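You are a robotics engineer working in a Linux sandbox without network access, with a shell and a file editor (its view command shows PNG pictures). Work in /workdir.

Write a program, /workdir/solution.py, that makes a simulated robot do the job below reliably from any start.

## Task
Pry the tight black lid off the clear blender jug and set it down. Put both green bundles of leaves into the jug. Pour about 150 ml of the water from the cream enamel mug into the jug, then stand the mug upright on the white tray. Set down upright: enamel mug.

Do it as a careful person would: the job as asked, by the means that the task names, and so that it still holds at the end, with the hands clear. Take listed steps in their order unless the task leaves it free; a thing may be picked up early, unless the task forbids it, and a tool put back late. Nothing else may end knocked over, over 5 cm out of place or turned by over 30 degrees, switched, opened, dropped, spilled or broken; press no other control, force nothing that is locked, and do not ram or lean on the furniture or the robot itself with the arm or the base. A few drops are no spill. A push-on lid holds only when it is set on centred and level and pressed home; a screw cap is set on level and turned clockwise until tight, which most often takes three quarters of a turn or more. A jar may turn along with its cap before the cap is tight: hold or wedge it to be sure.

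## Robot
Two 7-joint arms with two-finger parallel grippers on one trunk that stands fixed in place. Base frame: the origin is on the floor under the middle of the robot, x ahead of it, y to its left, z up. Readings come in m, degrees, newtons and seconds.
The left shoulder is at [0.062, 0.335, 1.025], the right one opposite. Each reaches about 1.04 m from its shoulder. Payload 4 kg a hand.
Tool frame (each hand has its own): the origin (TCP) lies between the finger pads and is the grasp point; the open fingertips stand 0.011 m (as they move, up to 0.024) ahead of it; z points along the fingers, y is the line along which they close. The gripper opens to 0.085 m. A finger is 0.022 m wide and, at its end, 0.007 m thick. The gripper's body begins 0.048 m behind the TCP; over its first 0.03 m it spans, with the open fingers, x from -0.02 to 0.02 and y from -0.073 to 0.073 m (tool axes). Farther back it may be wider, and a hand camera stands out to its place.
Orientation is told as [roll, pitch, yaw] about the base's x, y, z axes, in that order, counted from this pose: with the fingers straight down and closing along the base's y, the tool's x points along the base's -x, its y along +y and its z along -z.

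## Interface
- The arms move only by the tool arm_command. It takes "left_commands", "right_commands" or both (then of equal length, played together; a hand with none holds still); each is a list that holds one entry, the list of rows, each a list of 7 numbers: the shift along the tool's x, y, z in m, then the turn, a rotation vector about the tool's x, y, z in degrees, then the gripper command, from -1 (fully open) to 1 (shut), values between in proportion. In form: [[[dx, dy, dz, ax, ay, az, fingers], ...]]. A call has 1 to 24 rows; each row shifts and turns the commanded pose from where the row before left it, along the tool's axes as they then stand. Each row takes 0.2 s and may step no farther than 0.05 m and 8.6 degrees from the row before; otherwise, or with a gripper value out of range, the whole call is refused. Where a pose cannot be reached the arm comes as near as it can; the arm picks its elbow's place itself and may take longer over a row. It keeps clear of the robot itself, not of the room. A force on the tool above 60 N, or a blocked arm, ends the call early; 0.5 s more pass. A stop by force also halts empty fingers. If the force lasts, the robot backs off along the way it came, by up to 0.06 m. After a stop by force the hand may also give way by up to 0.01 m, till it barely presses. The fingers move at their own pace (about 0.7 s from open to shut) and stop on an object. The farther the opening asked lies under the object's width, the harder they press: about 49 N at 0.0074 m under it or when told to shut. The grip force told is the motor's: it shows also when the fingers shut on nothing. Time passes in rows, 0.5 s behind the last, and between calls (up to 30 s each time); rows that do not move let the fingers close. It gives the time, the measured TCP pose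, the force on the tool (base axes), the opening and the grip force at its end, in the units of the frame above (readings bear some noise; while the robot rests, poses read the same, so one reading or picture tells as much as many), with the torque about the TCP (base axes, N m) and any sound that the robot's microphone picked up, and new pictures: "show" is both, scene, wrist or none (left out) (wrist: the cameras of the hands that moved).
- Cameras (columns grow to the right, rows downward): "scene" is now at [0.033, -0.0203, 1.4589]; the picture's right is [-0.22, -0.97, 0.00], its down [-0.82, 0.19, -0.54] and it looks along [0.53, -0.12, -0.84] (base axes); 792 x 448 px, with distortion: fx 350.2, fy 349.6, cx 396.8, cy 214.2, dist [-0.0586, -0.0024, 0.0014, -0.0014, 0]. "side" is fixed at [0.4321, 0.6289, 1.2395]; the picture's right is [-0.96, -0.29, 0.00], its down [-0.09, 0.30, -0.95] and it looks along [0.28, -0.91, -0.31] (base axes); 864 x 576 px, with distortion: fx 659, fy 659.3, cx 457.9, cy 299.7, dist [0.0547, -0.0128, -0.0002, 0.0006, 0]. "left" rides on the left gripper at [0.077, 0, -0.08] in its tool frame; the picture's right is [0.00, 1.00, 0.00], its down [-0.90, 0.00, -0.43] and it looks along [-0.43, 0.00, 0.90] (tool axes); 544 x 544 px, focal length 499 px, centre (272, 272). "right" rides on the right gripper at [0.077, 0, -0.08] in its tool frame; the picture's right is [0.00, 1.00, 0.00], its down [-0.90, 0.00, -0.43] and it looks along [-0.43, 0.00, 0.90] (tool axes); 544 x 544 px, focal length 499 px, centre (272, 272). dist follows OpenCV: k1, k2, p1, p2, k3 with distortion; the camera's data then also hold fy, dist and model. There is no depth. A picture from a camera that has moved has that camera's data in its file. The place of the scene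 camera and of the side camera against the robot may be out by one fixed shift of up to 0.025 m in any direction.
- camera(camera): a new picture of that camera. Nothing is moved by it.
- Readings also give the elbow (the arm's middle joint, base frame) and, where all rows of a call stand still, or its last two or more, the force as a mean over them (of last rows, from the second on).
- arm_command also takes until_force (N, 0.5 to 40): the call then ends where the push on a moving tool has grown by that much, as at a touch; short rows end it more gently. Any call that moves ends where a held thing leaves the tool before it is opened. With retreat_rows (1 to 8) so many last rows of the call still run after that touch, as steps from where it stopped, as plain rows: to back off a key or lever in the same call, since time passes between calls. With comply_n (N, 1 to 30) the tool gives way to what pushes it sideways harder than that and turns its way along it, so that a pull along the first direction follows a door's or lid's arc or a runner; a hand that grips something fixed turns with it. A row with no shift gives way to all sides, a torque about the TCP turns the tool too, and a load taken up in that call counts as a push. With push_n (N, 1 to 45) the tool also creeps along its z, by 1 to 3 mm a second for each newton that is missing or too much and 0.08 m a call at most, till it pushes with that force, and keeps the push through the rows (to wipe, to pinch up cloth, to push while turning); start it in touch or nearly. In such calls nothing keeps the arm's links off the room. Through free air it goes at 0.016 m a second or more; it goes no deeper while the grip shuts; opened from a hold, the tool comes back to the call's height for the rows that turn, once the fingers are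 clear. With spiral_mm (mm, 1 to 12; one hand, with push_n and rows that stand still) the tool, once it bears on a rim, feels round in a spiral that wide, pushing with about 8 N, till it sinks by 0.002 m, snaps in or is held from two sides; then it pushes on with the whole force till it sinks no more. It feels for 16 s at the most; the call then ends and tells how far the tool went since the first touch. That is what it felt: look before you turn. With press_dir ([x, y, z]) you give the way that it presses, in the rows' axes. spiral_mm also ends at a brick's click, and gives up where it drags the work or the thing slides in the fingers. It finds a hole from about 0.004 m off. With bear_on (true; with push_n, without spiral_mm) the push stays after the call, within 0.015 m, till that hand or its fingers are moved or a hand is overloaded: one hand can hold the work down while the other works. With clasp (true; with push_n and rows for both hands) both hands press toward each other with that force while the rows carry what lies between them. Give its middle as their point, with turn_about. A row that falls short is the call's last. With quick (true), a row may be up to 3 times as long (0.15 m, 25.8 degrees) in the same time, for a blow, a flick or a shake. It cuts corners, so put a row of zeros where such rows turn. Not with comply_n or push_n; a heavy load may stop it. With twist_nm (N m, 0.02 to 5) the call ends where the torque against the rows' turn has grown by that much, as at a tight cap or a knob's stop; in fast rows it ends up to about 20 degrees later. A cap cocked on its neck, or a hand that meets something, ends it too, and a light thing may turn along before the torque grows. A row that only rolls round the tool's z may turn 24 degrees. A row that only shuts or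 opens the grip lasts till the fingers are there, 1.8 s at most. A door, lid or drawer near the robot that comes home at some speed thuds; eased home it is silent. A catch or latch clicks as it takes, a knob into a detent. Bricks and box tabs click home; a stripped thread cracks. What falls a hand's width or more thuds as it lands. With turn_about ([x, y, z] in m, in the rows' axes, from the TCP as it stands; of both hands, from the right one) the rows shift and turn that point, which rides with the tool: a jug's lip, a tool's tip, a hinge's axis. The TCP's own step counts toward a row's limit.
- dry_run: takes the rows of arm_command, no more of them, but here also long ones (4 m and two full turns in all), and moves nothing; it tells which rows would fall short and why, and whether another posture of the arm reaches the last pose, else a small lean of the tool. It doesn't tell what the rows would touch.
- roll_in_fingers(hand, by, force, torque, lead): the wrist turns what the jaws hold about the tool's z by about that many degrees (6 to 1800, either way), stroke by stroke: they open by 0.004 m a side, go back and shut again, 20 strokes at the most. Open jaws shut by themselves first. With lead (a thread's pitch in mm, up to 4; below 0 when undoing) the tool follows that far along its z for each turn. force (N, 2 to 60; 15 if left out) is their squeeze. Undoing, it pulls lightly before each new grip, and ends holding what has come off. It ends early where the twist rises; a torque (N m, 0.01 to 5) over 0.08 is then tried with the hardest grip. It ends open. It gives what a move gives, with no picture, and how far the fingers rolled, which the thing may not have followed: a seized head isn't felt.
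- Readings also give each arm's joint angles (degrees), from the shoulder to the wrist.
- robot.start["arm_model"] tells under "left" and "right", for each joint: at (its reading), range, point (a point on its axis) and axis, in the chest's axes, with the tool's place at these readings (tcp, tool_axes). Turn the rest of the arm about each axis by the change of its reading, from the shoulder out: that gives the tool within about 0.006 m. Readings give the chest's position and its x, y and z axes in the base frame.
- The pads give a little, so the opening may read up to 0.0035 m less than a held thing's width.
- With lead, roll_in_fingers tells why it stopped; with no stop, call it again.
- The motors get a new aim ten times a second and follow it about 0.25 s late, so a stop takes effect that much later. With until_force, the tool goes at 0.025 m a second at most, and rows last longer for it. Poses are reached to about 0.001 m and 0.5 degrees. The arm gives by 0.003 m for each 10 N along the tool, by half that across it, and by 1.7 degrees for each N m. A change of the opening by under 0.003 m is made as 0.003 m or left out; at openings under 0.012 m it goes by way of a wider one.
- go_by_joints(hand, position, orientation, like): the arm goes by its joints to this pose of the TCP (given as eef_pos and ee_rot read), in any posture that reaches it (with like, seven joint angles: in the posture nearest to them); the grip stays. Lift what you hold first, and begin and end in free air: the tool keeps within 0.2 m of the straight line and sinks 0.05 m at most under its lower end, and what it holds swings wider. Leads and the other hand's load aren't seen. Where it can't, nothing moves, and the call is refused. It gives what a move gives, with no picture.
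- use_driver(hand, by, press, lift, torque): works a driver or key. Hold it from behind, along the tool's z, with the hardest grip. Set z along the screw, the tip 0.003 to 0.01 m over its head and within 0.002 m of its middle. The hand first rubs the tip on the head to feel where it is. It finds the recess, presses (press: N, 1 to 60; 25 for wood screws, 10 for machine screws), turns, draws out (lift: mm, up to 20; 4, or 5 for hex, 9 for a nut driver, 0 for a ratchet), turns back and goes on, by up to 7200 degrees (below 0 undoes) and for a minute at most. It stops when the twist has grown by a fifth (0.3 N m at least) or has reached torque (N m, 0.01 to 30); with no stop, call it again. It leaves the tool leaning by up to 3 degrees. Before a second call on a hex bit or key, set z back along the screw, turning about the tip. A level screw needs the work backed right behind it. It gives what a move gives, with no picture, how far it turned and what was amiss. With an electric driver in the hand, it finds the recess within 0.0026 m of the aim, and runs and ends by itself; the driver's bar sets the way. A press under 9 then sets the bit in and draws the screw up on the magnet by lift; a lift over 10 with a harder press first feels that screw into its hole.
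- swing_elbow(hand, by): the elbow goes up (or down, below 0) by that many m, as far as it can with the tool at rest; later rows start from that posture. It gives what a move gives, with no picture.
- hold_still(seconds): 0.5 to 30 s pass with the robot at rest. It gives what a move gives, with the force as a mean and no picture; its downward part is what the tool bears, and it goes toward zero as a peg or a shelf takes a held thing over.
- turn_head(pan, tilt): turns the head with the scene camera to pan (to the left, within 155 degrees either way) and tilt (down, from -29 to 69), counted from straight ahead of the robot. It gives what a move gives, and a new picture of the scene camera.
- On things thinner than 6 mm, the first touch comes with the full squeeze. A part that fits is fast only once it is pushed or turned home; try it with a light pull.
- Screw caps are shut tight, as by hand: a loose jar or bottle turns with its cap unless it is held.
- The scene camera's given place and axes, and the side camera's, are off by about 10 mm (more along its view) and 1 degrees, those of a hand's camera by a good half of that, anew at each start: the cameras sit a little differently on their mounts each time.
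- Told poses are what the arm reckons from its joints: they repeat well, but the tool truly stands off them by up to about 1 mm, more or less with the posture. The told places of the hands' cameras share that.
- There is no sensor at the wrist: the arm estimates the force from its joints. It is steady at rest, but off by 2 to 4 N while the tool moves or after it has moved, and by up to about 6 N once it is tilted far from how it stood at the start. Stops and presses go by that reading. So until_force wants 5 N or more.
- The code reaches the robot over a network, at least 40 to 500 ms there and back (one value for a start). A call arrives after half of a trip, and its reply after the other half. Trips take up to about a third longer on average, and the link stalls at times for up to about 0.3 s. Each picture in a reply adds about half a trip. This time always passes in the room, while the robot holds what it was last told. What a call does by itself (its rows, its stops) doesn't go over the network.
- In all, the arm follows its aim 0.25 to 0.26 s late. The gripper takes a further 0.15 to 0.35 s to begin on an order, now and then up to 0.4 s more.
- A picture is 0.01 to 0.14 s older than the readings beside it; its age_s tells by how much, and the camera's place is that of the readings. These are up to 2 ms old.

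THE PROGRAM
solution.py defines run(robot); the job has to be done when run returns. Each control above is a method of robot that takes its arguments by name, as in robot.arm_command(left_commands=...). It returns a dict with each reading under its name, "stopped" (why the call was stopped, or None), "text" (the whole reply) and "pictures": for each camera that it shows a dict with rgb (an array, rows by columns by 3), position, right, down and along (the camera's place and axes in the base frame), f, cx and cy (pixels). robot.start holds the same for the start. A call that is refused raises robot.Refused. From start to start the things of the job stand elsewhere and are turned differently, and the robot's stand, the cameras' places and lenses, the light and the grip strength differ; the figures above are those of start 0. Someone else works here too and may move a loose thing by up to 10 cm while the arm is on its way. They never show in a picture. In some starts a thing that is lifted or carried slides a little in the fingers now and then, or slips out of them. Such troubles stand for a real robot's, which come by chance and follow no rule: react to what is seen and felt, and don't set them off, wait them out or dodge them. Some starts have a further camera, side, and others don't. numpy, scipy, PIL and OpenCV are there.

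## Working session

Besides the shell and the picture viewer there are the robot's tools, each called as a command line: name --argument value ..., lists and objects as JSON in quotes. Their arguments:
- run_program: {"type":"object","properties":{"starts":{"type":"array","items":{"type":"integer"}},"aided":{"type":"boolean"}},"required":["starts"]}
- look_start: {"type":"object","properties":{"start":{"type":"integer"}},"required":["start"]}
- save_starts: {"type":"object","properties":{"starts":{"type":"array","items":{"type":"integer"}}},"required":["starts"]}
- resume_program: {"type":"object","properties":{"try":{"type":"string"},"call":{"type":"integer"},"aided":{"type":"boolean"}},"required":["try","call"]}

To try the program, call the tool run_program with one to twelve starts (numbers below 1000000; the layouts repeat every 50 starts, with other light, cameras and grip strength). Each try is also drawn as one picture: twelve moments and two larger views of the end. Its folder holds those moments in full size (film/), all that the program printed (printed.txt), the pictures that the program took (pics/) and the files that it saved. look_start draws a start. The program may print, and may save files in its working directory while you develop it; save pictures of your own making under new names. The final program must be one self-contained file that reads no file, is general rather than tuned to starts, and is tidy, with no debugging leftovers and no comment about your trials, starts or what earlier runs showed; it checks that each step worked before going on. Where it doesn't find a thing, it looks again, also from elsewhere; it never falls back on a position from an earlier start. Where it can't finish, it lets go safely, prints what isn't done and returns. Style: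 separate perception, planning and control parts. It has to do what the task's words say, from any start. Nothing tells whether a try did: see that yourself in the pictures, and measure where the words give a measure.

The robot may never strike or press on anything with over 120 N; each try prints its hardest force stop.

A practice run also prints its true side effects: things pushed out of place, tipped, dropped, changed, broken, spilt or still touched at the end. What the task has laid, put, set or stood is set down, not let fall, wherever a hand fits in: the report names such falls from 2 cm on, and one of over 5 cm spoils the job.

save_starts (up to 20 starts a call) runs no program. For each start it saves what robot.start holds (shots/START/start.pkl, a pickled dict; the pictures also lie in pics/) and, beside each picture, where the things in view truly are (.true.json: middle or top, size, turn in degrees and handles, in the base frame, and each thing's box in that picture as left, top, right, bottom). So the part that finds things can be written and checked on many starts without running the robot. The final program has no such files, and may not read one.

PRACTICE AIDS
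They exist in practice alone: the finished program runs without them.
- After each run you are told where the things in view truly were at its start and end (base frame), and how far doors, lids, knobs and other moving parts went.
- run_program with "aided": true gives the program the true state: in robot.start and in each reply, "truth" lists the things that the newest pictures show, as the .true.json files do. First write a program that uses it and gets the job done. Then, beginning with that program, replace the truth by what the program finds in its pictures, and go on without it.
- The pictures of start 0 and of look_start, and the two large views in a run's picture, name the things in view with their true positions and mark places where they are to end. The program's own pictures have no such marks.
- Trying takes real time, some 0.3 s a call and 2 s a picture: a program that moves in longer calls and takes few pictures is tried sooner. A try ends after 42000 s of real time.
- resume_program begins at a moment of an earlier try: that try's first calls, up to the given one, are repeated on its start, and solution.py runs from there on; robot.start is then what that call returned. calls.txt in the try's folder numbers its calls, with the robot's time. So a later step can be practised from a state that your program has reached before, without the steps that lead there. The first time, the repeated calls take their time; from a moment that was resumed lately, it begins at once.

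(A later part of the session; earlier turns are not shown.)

```bash
cd /workdir; cat src/d_plan.py; cat dev/x3.py; cat dev/resume.py
```

```text
# ======================================================================================
# Planning: solids, the arm's model and path search
# ======================================================================================

@dataclass
class Box:
    pose: np.ndarray
    half: np.ndarray

    @classmethod
    def between(cls, low, high):
        low, high = np.array(low), np.array(high)
        return cls(make_pose((low + high) / 2), (high - low) / 2)

    def distance(self, points):
        excess = np.abs((points - self.pose[:3, 3]) @ self.pose[:3, :3]) - self.half
        outside = np.maximum(excess, 0)
        deepest = np.maximum(np.maximum(excess[:, 0], excess[:, 1]), excess[:, 2])
        return np.sqrt(np.einsum("ij,ij->i", outside, outside)) + np.minimum(deepest, 0)


@dataclass
class Rod:
    start: np.ndarray
    end: np.ndarray
    radius: float

    def distance(self, points):
        span = np.subtract(self.end, self.start)
        offset = points - self.start
        offset = offset - np.clip(offset @ span / (span @ span), 0, 1)[:, None] * span
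        return np.sqrt(np.einsum("ij,ij->i", offset, offset)) - self.radius


@dataclass
class Lathe:
    """A wall round an upright axis; its profile is a rod in (radius, height)."""
    axis: np.ndarray
    profile: Rod

    def distance(self, points):
        radius = np.hypot(points[:, 0] - self.axis[0], points[:, 1] - self.axis[1])
        return self.profile.distance(np.column_stack([radius, points[:, 2]]))


class Cloud:
    def __init__(self, points, radius):
        self.tree, self.radius = cKDTree(points), radius

    def distance(self, points):
        return np.minimum(self.tree.query(points, distance_upper_bound=0.1)[0], 0.1) - self.radius


def clearance(centres, radii, solids):
    """Least distance from sets of balls (..., balls, 3) to the solids."""
    points = centres.reshape(-1, 3)
    nearest = np.full(len(points), 1.0)
    for solid in solids:
        np.minimum(nearest, solid.distance(points), out=nearest)
    return (nearest.reshape(centres.shape[:-1]) - radii).min(axis=-1)


def clearance_along(paths, balls, solids):
    """Least clearance of balls that ride along paths (..., poses, 4, 4)."""
    return clearance(transform(paths, balls[:, :3]), balls[:, 3], solids).min(axis=-1)


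def fingertip_reach(opening):
    """How far the fingertips stand ahead of the TCP; they swing forward as they close."""
    return np.sqrt(0.0572 ** 2 - (0.0376 - (FULL_OPENING - opening) / 2) ** 2) - 0.0321


def hand_balls(opening):
    """Balls (x, y, z, radius) in the tool frame that cover gripper, camera and wrist."""
    tip, pad = fingertip_reach(opening), opening / 2
    finger = [(0.007, pad + 0.004, tip - 0.004, 0.0045), (0.006, pad + 0.005, tip - 0.014, 0.0055),
              (0.005, pad + 0.0075, tip - 0.026, 0.0075), (0.004, pad + 0.012, tip - 0.039, 0.0115),
              (0.005, pad + 0.021, tip - 0.051, 0.012), (0.004, pad / 2 + 0.036, -0.056, 0.015),
              (0.0, 0.052, -0.078, 0.02), (0.0, 0.02, -0.072, 0.021)]
    balls = {(x * a, y * b, z, r) for x, y, z, r in finger for a in (1, -1) for b in (1, -1)}
    body = [(0, 0, -0.105, 0.041), (0, 0, -0.14, 0.046), (0, 0, -0.18, 0.052),
            (0, 0, -0.225, 0.054), (0, 0, -0.268, 0.058), (0, 0, -0.309, 0.068),
            (0.083, 0, -0.093, 0.025), (0.055, 0, -0.11, 0.018),
            (0.055, 0.025, -0.165, 0.028), (0.055, -0.025, -0.165, 0.028)]
    return np.array(sorted(balls) + body)


def carried(balls, pose):
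    """Balls of a thing, restated in the frame in which the thing has this pose."""
    return np.column_stack([transform(pose, balls[:, :3]), balls[:, 3]])


class Arm:
    """Kinematics of one arm. All methods take whole arrays of postures or poses."""

    SWIVELS = np.radians([-75, -50, -25, 0, 25, 50, 75])
    LINK_RADIUS = 0.066
    HAND = 0.309               # from the wrist to the TCP
    WRIST_REACH = 0.732
    LEVER = 0.3                # metres that count as much as one radian

    def __init__(self, model, chest):
        self.low, self.high = np.array(model["range"], float).T
        self.points, self.axes = np.array(model["point"]) + chest, unit(model["axis"])
        axes = Rotation.from_matrix(np.transpose(model["tool_axes"])).as_matrix()
        self.tool = make_pose(np.array(model["tcp"]) + chest, axes)
        self.points, self.axes, self.tool = self.forward(-np.array(model["at"], float))
        self.shoulder = self.points[1]

    def forward(self, joints):
        """A point on each joint's axis, the axes, and the tool's pose."""
        angles = np.radians(joints)[..., None, None]
        frame = np.broadcast_to(np.eye(4), joints.shape[:-1] + (4, 4))
        points, axes = [], []
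        for index, (point, axis) in enumerate(zip(self.points, self.axes)):
            points.append(frame[..., :3, :3] @ point + frame[..., :3, 3])
            axes.append(frame[..., :3, :3] @ axis)
            twist = np.zeros((4, 4))
            twist[:3, :3] = np.cross(np.eye(3), axis)
            twist[:3, 3] = np.cross(point, axis)
            angle = angles[..., index, :, :]
            frame = frame @ (np.eye(4) + np.sin(angle) * twist + (1 - np.cos(angle)) * (twist @ twist))
        return np.stack(points, -2), np.stack(axes, -2), frame @ self.tool

    def postures(self, poses):
        """Rough postures (poses, choices, 7) with various elbow places and both wrist bends."""
        upper, fore, hand = np.diff([*self.points[[1, 3, 5], 2], self.tool[2, 3]])
        reach = (poses[:, :3, 3] - hand * poses[:, :3, 2] - self.shoulder)[:, None]
        length = np.clip(np.linalg.norm(reach, axis=-1, keepdims=True), 0.15, upper + fore - 1e-4)
        line = unit(reach)
        aside = unit(np.cross(UP, line))
        outward = (np.cos(self.SWIVELS)[:, None] * np.cross(line, aside)
                   + np.sin(self.SWIVELS)[:, None] * aside)
        lift = np.arccos((upper ** 2 + length ** 2 - fore ** 2) / (2 * upper * length))
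        bend = np.arccos((length ** 2 - upper ** 2 - fore ** 2) / (2 * upper * fore))
        hinge = np.cross(outward, line)

        def link_axes(angle):
            along = np.cos(angle) * line + np.sin(angle) * outward
            return np.stack([np.cross(hinge, along), hinge, along], -1)

        def ball_joint(axes):
            return np.degrees(np.stack([np.arctan2(axes[..., 1, 2], axes[..., 0, 2]),
                                        np.arccos(np.clip(axes[..., 2, 2], -1, 1)),
                                        np.arctan2(axes[..., 2, 1], -axes[..., 2, 0])], -1))

        def mirrored(angles):
            return wrap(angles * [1, -1, 1] + [180, 0, 180])

        shoulder = ball_joint(link_axes(lift))
        shoulder = np.where(np.abs(shoulder[..., 2:]) > 120, mirrored(shoulder), shoulder)
        elbow = np.broadcast_to(np.degrees(bend), shoulder[..., :1].shape)
        wrist = ball_joint(np.swapaxes(link_axes(lift - bend), -1, -2)
                           @ poses[:, None, :3, :3] @ self.tool[:3, :3].T)
        branches = [np.concatenate([shoulder, elbow, angles], -1) for angles in (wrist, mirrored(wrist))]
        return np.concatenate(branches, 1) * np.round(self.axes[:, 1] + self.axes[:, 2])

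    def converge(self, joints, poses, rounds):
        """Least joint motion toward the poses, as the robot makes it; also what is left."""
        for _ in range(rounds):
            points, axes, tool = self.forward(joints)
            error = np.concatenate([poses[..., :3, 3] - tool[..., :3, 3],
                                    self.LEVER * turn_between(tool, poses)], -1)
            columns = np.concatenate([np.cross(axes, tool[..., None, :3, 3] - points),
                                      self.LEVER * axes], -1)
            gram = np.swapaxes(columns, -1, -2) @ columns + 1e-5 * np.eye(6)
            change = (columns @ np.linalg.solve(gram, error[..., None]))[..., 0]
            joints = joints + np.clip(np.degrees(change), -25, 25)
        return joints, np.linalg.norm(error, axis=-1)

    def track(self, joints, paths):
        """Postures along the paths (n, steps, 4, 4), and the worst miss on each."""
        postures, miss = [], 0
        for index in range(paths.shape[1]):
            joints, error = self.converge(joints, paths[:, index], 2 if index else 4)
            postures.append(joints)
            miss = np.maximum(miss, error)
        return np.stack(postures, 1), miss

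    def slack(self, joints):
        """Degrees to the nearest joint limit; the elbow also has to stay bent."""
        room = np.minimum(joints - self.low, self.high - joints).min(axis=-1)
        return np.minimum(room, joints[..., 3] - 10)

    def strain(self, joints):
        """How far postures are from the easy ones, with the elbow up and ahead."""
        return (((joints[..., 2] / 150) ** 2 + (joints[..., 4] / 250) ** 2)
                + np.clip(10 - joints[..., 1], 0, None) / 60)

    def link_clearance(self, points, solids):
        shares = np.array([0.25, 0.5, 0.75, 1.0])[:, None]
        shoulder, elbow, wrist = (points[..., None, index, :] for index in (1, 3, 5))
        centres = np.concatenate([shoulder + shares[1:] * (elbow - shoulder),
                                  elbow + shares[:3] * (wrist - elbow)], -2)
        return clearance(centres, self.LINK_RADIUS, solids)

    def solids(self, joints, opening):
        """This arm as an obstacle to the other."""
        points, _, tool = self.forward(joints)
        tip, pad = fingertip_reach(opening), opening / 2
        rods = [((0, 0, -0.309), (0, 0, -0.105), 0.055), ((0, -0.05, -0.07), (0, 0.05, -0.07), 0.025),
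                ((0.08, 0, -0.09), (0.05, 0, -0.165), 0.035),
                ((0, pad, tip - 0.012), (0, pad + 0.015, -0.04), 0.016),
                ((0, -pad, tip - 0.012), (0, -pad - 0.015, -0.04), 0.016)]
        return ([Rod(points[1], points[3], 0.07), Rod(points[3], points[5], 0.07)]
                + [Rod(*transform(tool, np.array([a, b])), radius) for a, b, radius in rods])


@dataclass
class Option:
    """One way to do a step: the tool's key poses, how little it is liked, and its details."""
    keys: list
    cost: float = 0.0
    detail: object = None


@dataclass
class Plan:
    """An option that the arm can follow, from the posture first to the posture last."""
    keys: list
    cost: float
    detail: object
    first: np.ndarray
    last: np.ndarray


def first(plans):
    return next(iter(plans), None)


def shortfall(value, wanted):
    return np.clip(1 - value / wanted, 0, None)


def search(arm, joints, options, balls, solids, from_here=False):
    """Yield the options that can be followed without a collision, as plans, good ones first.

    Each option begins in a posture of its own, or with from_here in the given one."""
    def within_reach(option):
        wrists = np.array([key[:3, 3] - Arm.HAND * key[:3, 2] for key in option.keys[from_here:]])
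        return np.linalg.norm(wrists - arm.shoulder, axis=-1).max() < Arm.WRIST_REACH

    options = sorted(filter(within_reach, options), key=lambda option: option.cost)
    for index in range(0, len(options), 100):
        yield from try_options(arm, joints, options[index:index + 100], balls, solids, from_here)


def least_room(rooms, from_here):
    """The least clearance along each path. Where the arm stands too close already, it may move away."""
    grace = np.clip(0.002 - rooms[:, :1], 0, None) * shortfall(np.arange(rooms.shape[1]), 8)
    return (rooms + from_here * grace).min(axis=1)


def try_options(arm, joints, options, balls, solids, from_here):
    paths = densify(np.array([option.keys for option in options]), 0.025, 8)
    room = least_room(clearance(transform(paths, balls[:, :3]), balls[:, 3], solids), from_here)
    cost = np.array([option.cost for option in options]) + shortfall(room, 0.015)
    free = np.flatnonzero(room > 0)
    if not len(free):
        return []
    starts = np.tile(joints, (len(free), 1, 1)) if from_here else arm.postures(paths[free, 0])
    owner, starts = np.repeat(free, starts.shape[1]), starts.reshape(-1, 7)
    cost = cost[owner] + np.abs(starts - joints).mean(axis=1) / 150 + arm.strain(starts)
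    trial = np.flatnonzero(arm.slack(starts) > (-90 if from_here else 6))
    trial = trial[np.argsort(cost[trial] + 1.5 * shortfall(arm.slack(starts[trial]), 30) ** 2)[:500]]
    if not len(trial):
        return []

    postures, miss = arm.track(starts[trial], paths[owner[trial]])
    slack = arm.slack(postures)[:, from_here:].min(axis=1)
    room = least_room(arm.link_clearance(arm.forward(postures)[0], solids), from_here)
    wrist_bend = np.abs(postures[..., 5]).min(axis=1)
    total = cost[trial] + 1.5 * (shortfall(slack, 30) ** 2 + shortfall(room, 0.06) ** 2
                                 + (paths.shape[1] > 1) * shortfall(wrist_bend, 25) ** 2)
    plans = {}
    for index in np.argsort(total):
        if miss[index] < 0.008 and slack[index] > 4 and room[index] > 0:
            option = options[owner[trial[index]]]
            plans.setdefault(id(option), Plan(option.keys, total[index], option.detail,
                                              postures[index, 0], postures[index, -1]))
    return list(plans.values())


def find_route(arm, start, goal, balls, solids, random):
    """Postures that lead from start to goal in free air, by way of two others; or None."""
    shares = np.linspace(0, 1, 13)[1:, None]
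    best = np.linspace(start, goal, 4)[None]
    for spread in (0, 15, 35, 20, 10, 5):
        routes = np.repeat(best, 80 if spread else 1, axis=0)
        noise = random.normal(0, spread, (len(routes) - 1, 3, 7))
        routes[1:, 1:3] += noise[:, :1] * 0.8 + noise[:, 1:] * 0.6
        routes[:, 1:3] = np.clip(routes[:, 1:3], arm.low + 6, arm.high - 6)
        legs = np.diff(routes, axis=1)
        postures = (routes[:, :3, None] + shares * legs[:, :, None]).reshape(len(routes), -1, 7)
        points, _, tools = arm.forward(postures)
        room = np.minimum(clearance(transform(tools, balls[:, :3]), balls[:, 3], solids),
                          arm.link_clearance(points, solids))
        travel = np.linalg.norm(np.diff(tools[..., :3, 3], axis=1), axis=-1)
        cost = (30 * (shortfall(room[:, 1:], 0.05) ** 2 * (travel + 0.003)).sum(axis=1)
                + travel.sum(axis=1) + np.linalg.norm(legs, axis=-1).sum(axis=1) / 300
                + 100 * np.clip(-room.min(axis=1), 0, None))
        index = np.argmin(cost)
        best, room = routes[index][None], room[index]
        if not spread and room.min() > min(0.035, room[0] - 0.002, room[-1] - 0.002):
            return [start, goal]
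    return list(best[0]) if room.min() > min(0.005, room[0] - 0.001, room[-1] - 0.001) else None

def sweep_options(world, held, lean):
    options=[]
    for azimuth, sense, top_z in itertools.product(range(-120, 121, 15), (1,-1), np.arange(0.01, 0.11, 0.008)):
        hanging = np.column_stack([-UP, heading(azimuth - 90), -heading(azimuth)])
        z=top_z-BUNDLE_LENGTH/2
        keys=[make_pose(world.jug[:3,3]+circle(0.021,JUG.height+h,lean+sense*a),hanging) for a,h in((125,BUNDLE_LENGTH/2+.02),(125,z+.012),(90,z),(50,z),(10,z))]
        options.append(Option([pose @ np.linalg.inv(held) for pose in keys], 25 * top_z))
    return options
def experiment(job):
    hand,world=job.left,job.world
    plan=job.reach(hand,sweep_options(world,hand.held,LEAN),'mouth',('jug inside',))
    hand.tighten(SLACK_SQUEEZE)
    log('go')
    hand.move(plan.keys[1],step=.005,until_force=6)
    for k in plan.keys[2:]: hand.move(k,step=.003,until_force=6);job.right.view()
    hand.way_out=shifted(hand.aim,.09*UP)
    hand.let_go(BUNDLE_OPENING);job.link.wait(.5);hand.draw_back();job.right.view()
# usage: resume.py RUN call expfile  -> builds solution.py
import sys,glob,pickle,subprocess
d=glob.glob(f'/workdir/runs/{sys.argv[1]}*')[0];S=pickle.load(open(d+'/snap.pkl','rb'))
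if len(sys.argv)<3: print([(n,k) for n,k,_ in S]);sys.exit()
n=int(sys.argv[2]);blob=[b for m,k,b in S if m==n][0]
open('/tmp/res.py','w').write(f'\nRESUME=({n},{blob!r})\n'+open(sys.argv[3]).read())
subprocess.run(['/workdir/build.sh','dev/overlay.py','/tmp/res.py']);print(d.split('/')[-1],n)
```

```bash
cd /workdir; cat src/c_perc.py
```

```text
# ======================================================================================
# Perception
# ======================================================================================

class View:
    """A picture with its camera; mount_error corrects the camera's told pose."""

    def __init__(self, picture, mount_error=np.eye(4)):
        self.rgb = cv2.GaussianBlur(np.asarray(picture["rgb"], np.float32), (0, 0), 0.7) + 6
        self.light = np.log(self.rgb.mean(axis=2))
        red, green, blue = np.log(np.moveaxis(self.rgb, 2, 0))
        self.yellow = (red + green) / 2 - blue
        self.leaf = np.clip(np.minimum(green - blue - 0.3, 2 * (green - red + 0.06)) / 0.15, 0, 1)
        self.wood = np.clip(np.minimum(red - blue - 0.6, 2 * (red - green - 0.08)) / 0.15, 0, 1)
        axes = np.column_stack([picture["right"], picture["down"], picture["along"]])
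        self.pose = make_pose(picture["position"], Rotation.from_matrix(axes).as_matrix()) @ mount_error
        self.eye = self.pose[:3, 3]
        self.focal = np.array([picture["f"], picture.get("fy", picture["f"])])
        self.centre = np.array([picture["cx"], picture["cy"]]) - 0.5
        self.radial = np.array(picture.get("dist", [0.0, 0.0])[:2])

    def project(self, points):
        local = (points - self.eye) @ self.pose[:3, :3]
        flat = local[..., :2] / np.maximum(local[..., 2:], 1e-3)
        if self.radial.any():
            square = np.minimum(flat[..., :1] ** 2 + flat[..., 1:] ** 2, 2.2)
            flat = flat * (1 + square * (self.radial[0] + square * self.radial[1]))
        return self.centre + self.focal * flat

    def sample(self, image, points):
        """The image's values where the points show; NaN outside the picture."""
        pixels = np.clip(self.project(points), -9, 9999).astype(np.float32)
        count = pixels.size // 2
        rows = np.resize(pixels, (count // 1024 + 1, 1024, 2))
        values = cv2.remap(image, rows, None, cv2.INTER_LINEAR, borderValue=np.nan)
        return values.ravel()[:count].reshape(pixels.shape[:-1])

    def contrast(self, brighter, darker, softness=0.2, image=None):
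        """From -1 to 1 for each pair of points: how clearly the first is the brighter."""
        image = self.light if image is None else image
        step = self.sample(image, brighter) - self.sample(image, darker)
        return np.nan_to_num(step / (np.abs(step) + softness))


def grid(*axes):
    return np.stack(np.meshgrid(*axes, indexing="ij"), -1).reshape(-1, len(axes))


def ticks(middle, span, pitch):
    return middle + pitch * np.arange(-round(span / pitch), round(span / pitch) + 1)


def best_of(score, trials):
    """The row of trials that scores highest, and its score."""
    scores = np.concatenate([score(trials[index:index + 4000]) for index in range(0, len(trials), 4000)])
    return trials[np.argmax(scores)], float(scores.max())


def climb(score, guess, pitches, rounds=4):
    """Refine a guess on ever finer grids."""
    value = 0.0
    for pitch in np.outer(0.5 ** np.arange(rounds), pitches):
        guess, value = best_of(score, grid(*[ticks(g, 3 * p, p) for g, p in zip(guess, pitch)]))
    return guess, value


def circle(radius, z, angles):
    angles = np.radians(angles)
    return np.stack(np.broadcast_arrays(radius * np.cos(angles), radius * np.sin(angles), z), -1)


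def laid_out(points, places):
    """Points of a thing at each of the places, given as rows (x, y) or (x, y, yaw)."""
    yaw = np.radians(places[:, 2:]) if places.shape[1] > 2 else 0.0
    x = places[:, :1] + np.cos(yaw) * points[:, 0] - np.sin(yaw) * points[:, 1]
    y = places[:, 1:2] + np.sin(yaw) * points[:, 0] + np.cos(yaw) * points[:, 1]
    return np.stack([x, y, np.broadcast_to(points[:, 2], x.shape)], -1)


def edge_score(view, brighter, darker, softness=0.2, image=None):
    """A score for places of a thing that shows these pairs of brighter and darker points."""
    return lambda places: view.contrast(laid_out(brighter, places), laid_out(darker, places),
                                        softness, image).mean(axis=-1)


def seen_from(view, score):
    """The score for round things, whose points are given with x away from the camera."""
    def turned(places):
        away = places - view.eye[:2]
        return score(np.column_stack([places, np.degrees(np.arctan2(away[:, 1], away[:, 0]))]))

    return turned


def outline(half, heights, spread):
    """Points round a rectangle that has been grown by spread; the corners are left out."""
    long, short = np.linspace(-0.85, 0.85, 9) * half[0], np.linspace(-0.8, 0.8, 6) * half[1]
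    sides = [grid(long, [-half[1] - spread, half[1] + spread], heights),
             grid([-half[0] - spread, half[0] + spread], short, heights)]
    return np.vstack(sides)


def around(near, span, pitch):
    return grid(ticks(near[0], span[0], pitch), ticks(near[1], span[1], pitch))


def fingertip_marks(picture):
    """Innermost column and top row of the two finger pads, seen dark against the floor."""
    gray = cv2.GaussianBlur(np.asarray(picture["rgb"], np.float32).mean(axis=2), (0, 0), 1.0)
    height, width = gray.shape
    floor = np.median(gray[height * 5 // 8:height * 7 // 8, width * 3 // 8:width * 5 // 8])
    dark = cv2.morphologyEx(np.uint8(gray < 0.5 * floor), cv2.MORPH_OPEN, np.ones((5, 5), np.uint8))
    dark[:height * 9 // 16] = 0
    labels = cv2.connectedComponents(dark)[1]
    marks = []
    for inward, half in ((1, labels[:, :width // 2]), (-1, labels[:, width // 2:])):
        low = half[-40:][half[-40:] > 0]
        if len(low) < 500:
            return None
        rows, columns = np.nonzero(labels == np.bincount(low).argmax())
        inner = np.sort(inward * columns)[-12:].mean() * inward
        marks += [inner + 0.5 * inward, np.sort(rows[np.abs(columns - inner) < 35])[:5].mean() - 0.5]
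    return np.array(marks)


def fit_mount_error(shots):
    """How the hand's camera sits off its told pose, from (picture, tool pose, gap) shots.

    The corners of the pads give the shift; the pads' long edges add the tilt."""
    shots = [(View(picture), tool, gap, fingertip_marks(picture)) for picture, tool, gap in shots]
    shots = [shot for shot in shots if shot[3] is not None]
    edges = []

    def as_pose(values):
        return make_pose(values[:3], Rotation.from_rotvec(values[3:], degrees=True).as_matrix())

    def pixels(view, tool, values, points):
        seen_as = view.pose @ np.linalg.inv(view.pose @ as_pose(values)) @ tool
        return view.project(transform(seen_as, np.array(points)))

    def misses(values):
        errors = [values / [0.004, 0.004, 0.006, 0.6, 0.6, 0.6]]
        for view, tool, gap, marks in shots:
            corners = [(x, side * gap / 2, fingertip_reach(gap) + z)
                       for side in (-1, 1) for x, z in PAD_CORNERS]
            errors.append((pixels(view, tool, values, corners)[range(4), [0, 1, 0, 1]] - marks) / 1.0)
        for view, tool, ends, found in edges:
            a, b = pixels(view, tool, values, ends)
            along = unit(b - a)
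            errors.append((found - a) @ [along[1], -along[0]] / 0.6)
        return np.concatenate(errors)

    def fit(values):
        return least_squares(misses, values, x_scale=[0.004] * 3 + [0.6] * 3, loss="soft_l1").x

    values = fit(np.zeros(6))
    for (view, tool, gap, _), side in itertools.product(shots, (-1, 1)):
        ends = [(PAD_EDGE_X, side * gap / 2, fingertip_reach(gap) - back) for back in (0.006, 0.034)]
        gray, found = view.rgb.mean(axis=2), []
        for column, row in np.linspace(*pixels(view, tool, values, ends), 24).round().astype(int):
            if 0 <= row < gray.shape[0] and 8 <= column < gray.shape[1] - 8:
                rise = np.clip(-side * np.diff(gray[row, column - 8:column + 9]), 0, None) ** 2
                found.append((column - 7.5 + rise @ np.arange(16) / (rise.sum() + 1e-6), row))
        edges.append((view, tool, ends, np.reshape(found, (-1, 2))))
    return as_pose(fit(values))


ALL_ROUND = np.arange(0, 360, 7.5)


def find_counter_front(view):
    """x of the dark counter's front edge, from that edge and the pale wall behind it."""
    def points(spread):
        along = np.arange(-0.45, 0.45, 0.02)
        return np.vstack([grid([-spread], along, [COUNTER_Z]),
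                          grid([COUNTER_DEPTH], along, [COUNTER_Z + spread])])

    trials = grid(np.arange(0.35, 0.75, 0.002), [0.0])
    return best_of(edge_score(view, points(0.005), points(-0.005), 0.4), trials)[0][0]


def find_oven_side(view, front, near, span):
    """y of the black oven's side, from its foot and its rear edge against the wall."""
    def points(spread):
        return np.vstack([grid([OVEN_BACK], [spread], np.arange(0.80, 1.12, 0.005)),
                          grid(np.arange(OVEN_FRONT + 0.02, OVEN_BACK - 0.05, 0.01), [spread], [COUNTER_Z])])

    shadows = np.minimum(view.light, np.percentile(view.light, 2) + 1.0)
    edges = [edge_score(view, points(0.005), points(-inside), 0.4, shadows) for inside in (0.005, 0.03)]
    trials = grid([front], ticks(near, span, 0.002))
    return best_of(lambda places: np.minimum(edges[0](places), edges[1](places)), trials)[0][1]


def find_rectangle(view, image, half, heights, near, span, yaws):
    """(x, y, yaw) of a rectangle that is bright in the image, and how clearly it shows."""
    def score(spread):
        return edge_score(view, outline(half, heights, -spread), outline(half, heights, spread), 0.4, image)

    trials = grid(ticks(near[0], span[0], 0.016), ticks(near[1], span[1], 0.016), yaws)
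    guess, _ = best_of(score(0.014), trials)
    guess, _ = climb(score(0.007), guess, [0.005, 0.005, 2], 2)
    return climb(score(0.003), guess, [0.002, 0.002, 0.6], 2)


def find_tray(view, near, span, yaws=np.arange(-90, 90, 6)):
    image = np.minimum(view.light + view.leaf, np.percentile(view.light, 70))
    return find_rectangle(view, image, TRAY_HALF, [TRAY_RIM_Z], near, span, yaws)


def find_box(view, near, span):
    return find_rectangle(view, view.wood, BOX_HALF, [COUNTER_Z, BOX_TOP_Z], near, span, [-6, 0, 6])


def spot_mug(view, near, span):
    """Roughly where the pale mug stands against the dark counter, and how clearly."""
    def points(spread):
        radius = MUG.rim_r + spread
        return np.vstack([grid([0], [-radius, radius], np.linspace(0.02, 0.08, 5)),
                          circle(radius, MUG.height + spread, np.arange(-60, 61, 20)),
                          circle(radius, -spread, np.arange(120, 241, 20))]) + COUNTER_Z * UP

    return best_of(seen_from(view, edge_score(view, points(-0.007), points(0.007), 0.4)),
                   around(near, span, 0.005))


def rim_marks(vessel, spread):
    """Points on a vessel's pale rim and, in step with them, points inside and outside it."""
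    middle, inner, outer = (circle(vessel.rim_r + offset, vessel.height, ALL_ROUND)
                            for offset in (-vessel.wall / 2, -vessel.wall - spread, spread))
    return np.vstack([middle, middle]), np.vstack([inner, outer])


def find_rim(view, vessel, near, span):
    """The foot of a vessel that stands near a point, by its rim, and how clearly that shows.

    Stretch by stretch, the rim is either brighter or yellower than what lies beside it."""
    def score(spread):
        def stretches(places):
            rim, beside = (laid_out(marks + near[2] * UP, places) for marks in rim_marks(vessel, spread))
            cues = np.array([view.contrast(rim, beside, 0.11, image) for image in (view.light, view.yellow)])
            return cues.reshape(2, len(places), 16, -1).mean(axis=3).max(axis=0).mean(axis=1)

        return stretches

    guess, _ = best_of(score(0.003), around(near, span, 0.002))
    guess, clarity = climb(score(0.0015), guess, [0.001, 0.001])
    return at_height(guess, near[2]), clarity


def find_lid(view, near, span):
    """The middle of the lid's underside, by its pale knob, and how clearly that shows.

    The knob has to be brighter than the lid on every side, and the lid evenly dark."""
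    angles, far_side, top_z = ALL_ROUND[::3], np.arange(-96, 97, 6), near[2] + LID_HEIGHT
    rings = [circle(0.012, top_z - 0.003, angles),
             circle(0.03, top_z - 0.01 + 0.01 * np.cos(np.radians(angles)), angles),
             circle(0.047, top_z - 0.02 + 0.005 * np.cos(np.radians(angles)), angles)]

    def rim(spread):
        return edge_score(view, circle(KNOB_TOP_R - spread, top_z, far_side),
                          circle(KNOB_TOP_R + spread, top_z, far_side), 0.3)

    def blob(places):
        knob, inner, outer = (laid_out(ring, places) for ring in rings)
        weakest = np.sort(view.contrast(knob, inner, 0.3), axis=-1)[:, :5].mean(axis=-1)
        uneven = np.abs(view.contrast(inner, outer, 0.5)).mean(axis=-1)
        return np.minimum(weakest, rim(0.005)(places)) - uneven

    guess, clarity = best_of(seen_from(view, blob), around(near, span, 0.004))
    for spread in (0.004, 0.0015):
        guess, _ = climb(seen_from(view, rim(spread)), guess, [spread / 2] * 2, 3)
    return at_height(guess, near[2]), clarity


def find_handle(vessel, sightings):
    """The azimuth of a pale handle, from (view, foot) pairs, and its lead over any other."""
    azimuths, total = np.arange(360.0), 0
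    for (view, foot), bar in itertools.product(sightings, vessel.bars[1:]):
        line = laid_out(np.linspace(*bar, 10)[1:-1] + foot[2] * UP, grid([foot[0]], [foot[1]], azimuths))
        across = np.cross(unit(line[:, -1:] - line[:, :1]), unit(line - view.eye))
        sides = [np.mean([view.contrast(line + inner * side, line + outer * side)
                          for inner, outer in ((0, 1.5), (0.6, 1.4))], axis=0)
                 for side in (vessel.bar_r * unit(across), -vessel.bar_r * unit(across))]
        total += (np.clip(np.minimum(*sides), 0, 1) * np.linalg.norm(across, axis=-1)).mean(axis=1)
    total = ndimage.gaussian_filter1d(total, 1.5, mode="wrap")
    best = azimuths[np.argmax(total)]
    return wrap(best), total.max() - total[np.abs(wrap(azimuths - best)) > 15].max()


def find_bundles(view, near, span, jug, pitch=0.003):
    """(x, y, yaw) of each bundle that lies near a point and at its height, outside the jug."""
    xs, ys, z = ticks(near[0], span[0], pitch), ticks(near[1], span[1], pitch), near[2]
    spots = grid(xs, ys, [z]).reshape(len(xs), len(ys), 3)
    green = np.nan_to_num(view.sample(view.leaf, spots)) > 0.5
    for height in np.linspace(0.03, JUG.height + 0.03, 7):
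        offsets = np.cross(jug[:3, 3] + height * UP - view.eye, unit(spots - view.eye))
        green &= np.linalg.norm(offsets, axis=-1) > JUG.rim_r
    core = spots[ndimage.distance_transform_edt(green) * pitch > 0.012]
    along = np.linspace(-0.05, 0.05, 7)

    def points(spread):
        end = BUNDLE_LENGTH / 2 + spread
        return np.vstack([grid(along, [-BUNDLE_R - spread, BUNDLE_R + spread], [z]),
                          grid([-end, end], [-0.006, 0, 0.006], [z])])

    def score(places):
        edges = sum(edge_score(view, points(-spread), points(spread), 0.5, view.leaf)(places)
                    for spread in (0.003, 0.006, 0.01)) / 2
        return edges * np.nan_to_num(view.sample(view.leaf, laid_out(grid(along, [0], [z]), places))).mean(-1)

    found = []
    while len(core) * pitch ** 2 > 0.0006 and len(found) < 2:
        yaws, places = np.arange(-90, 90, 8), core[::1 + len(core) // 600, :2]
        trials = np.column_stack([np.repeat(places, len(yaws), axis=0), np.tile(yaws, len(places))])
        place, clarity = climb(score, best_of(score, trials)[0], [0.002, 0.002, 2], 2)
        if clarity < 0.3:
            break
        found.append(place)
        ends = laid_out(grid([-0.06, 0.06], [0], [z]), place[None])[0]
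        core = core[Rod(*ends, BUNDLE_R + 0.008).distance(core) > 0]
    return found


def find_leaves(above, beside, jug):
    """Points in the jug's upper half and over it where there may be leaves, in the jug's frame.

    The view from beside counts only over the wall. Slivers are reflections and are left out."""
    across = ticks(0, 0.06, 0.004)
    points = grid(across, across, ticks(JUG.height, 0.08, 0.004))
    green = [view.sample(view.leaf, transform(jug, points)) > 0.5 for view in (above, beside)]
    filled = (green[0] & (green[1] | (points[:, 2] < LONE_BUNDLE_TOP))
              & (np.hypot(points[:, 0], points[:, 1]) < JUG.rim_r))
    ball = np.linalg.norm(np.indices((7, 7, 7)) - 3, axis=0) < 3.1
    return points[ndimage.binary_opening(filled.reshape(len(across), len(across), -1), ball).ravel()]


def fit_held_mug(view, expected):
    """The mug's pose where it has slid in the fingers, by its rounded lip, and how clearly that shows.

    The lip is brighter than the mug's inside, and stands out stretch by stretch from the background."""
    bead, angles, axes = MUG.wall / 2, np.arange(0, 360, 5), expected[:3, :3]
    line = transform(expected, circle(MUG.rim_r - bead, MUG.height - bead, angles))
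    outward = unit(np.cross(line - view.eye, circle(1, 0, angles + 90) @ axes.T))

    def score(spread):
        def both_sides(slides):
            lip = line + (slides @ axes.T)[:, None]
            outer, inner = (view.contrast(lip + (bead - spread) * side, lip + (bead + spread) * side, 0.1)
                            for side in (outward, -outward))
            return (np.abs(outer.reshape(len(slides), 12, -1).mean(axis=2)).mean(axis=1) + inner.mean(axis=1)) / 2

        return both_sides

    slide, _ = best_of(score(0.0014), grid(*[ticks(0, 0.009, 0.0015)] * 2, ticks(-0.008, 0.016, 0.002)))
    for spread in (0.0008, 0.0004):
        slide, clarity = climb(score(spread), slide, [spread / 2, spread / 2, spread], 2)
    return shifted(expected, axes @ slide), clarity


def find_water(view, mug):
    """Millilitres in the held mug, by the bluish water's edge; the mug's pose; how clearly that shows.

    The water's middle also tells how far the mug has swung between the fingers."""
    lip, swing_axis = transform(mug, MUG.height * UP[None])[0], view.pose[:3, 0]
    blueness = np.log(view.rgb[..., 2] / view.rgb[..., 0])
    outward = circle(1, 0, azimuth_of(lip - view.eye) + np.arange(-135, 136, 3))

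    def score(spread):
        def edge(trials):
            swings = Rotation.from_rotvec(trials[:, 1:] * swing_axis, degrees=True)
            middles = (lip - (MUG.height - trials[:, :1]) * swings.apply(mug[:3, 2]))[:, None]
            clarity = view.contrast(middles + (MUG_BORE - spread) * outward,
                                    middles + (MUG_BORE + spread) * outward, 0.04, blueness).mean(axis=1)
            return clarity * (1 - (trials[:, 1] / 25) ** 2)

        return edge

    guess, _ = best_of(score(0.0008), grid(np.arange(0, MUG.height - 0.01, 0.0008), ticks(0, 10, 0.5)))
    (level, swing), clarity = climb(score(0.0004), guess, [0.0004, 0.2], 2)
    axes = turn(swing_axis, swing) @ mug[:3, :3]
    return (1e6 * np.pi * MUG_BORE ** 2 * (level - MUG_FLOOR), make_pose(lip - MUG.height * axes[:, 2], axes),
            clarity)
```

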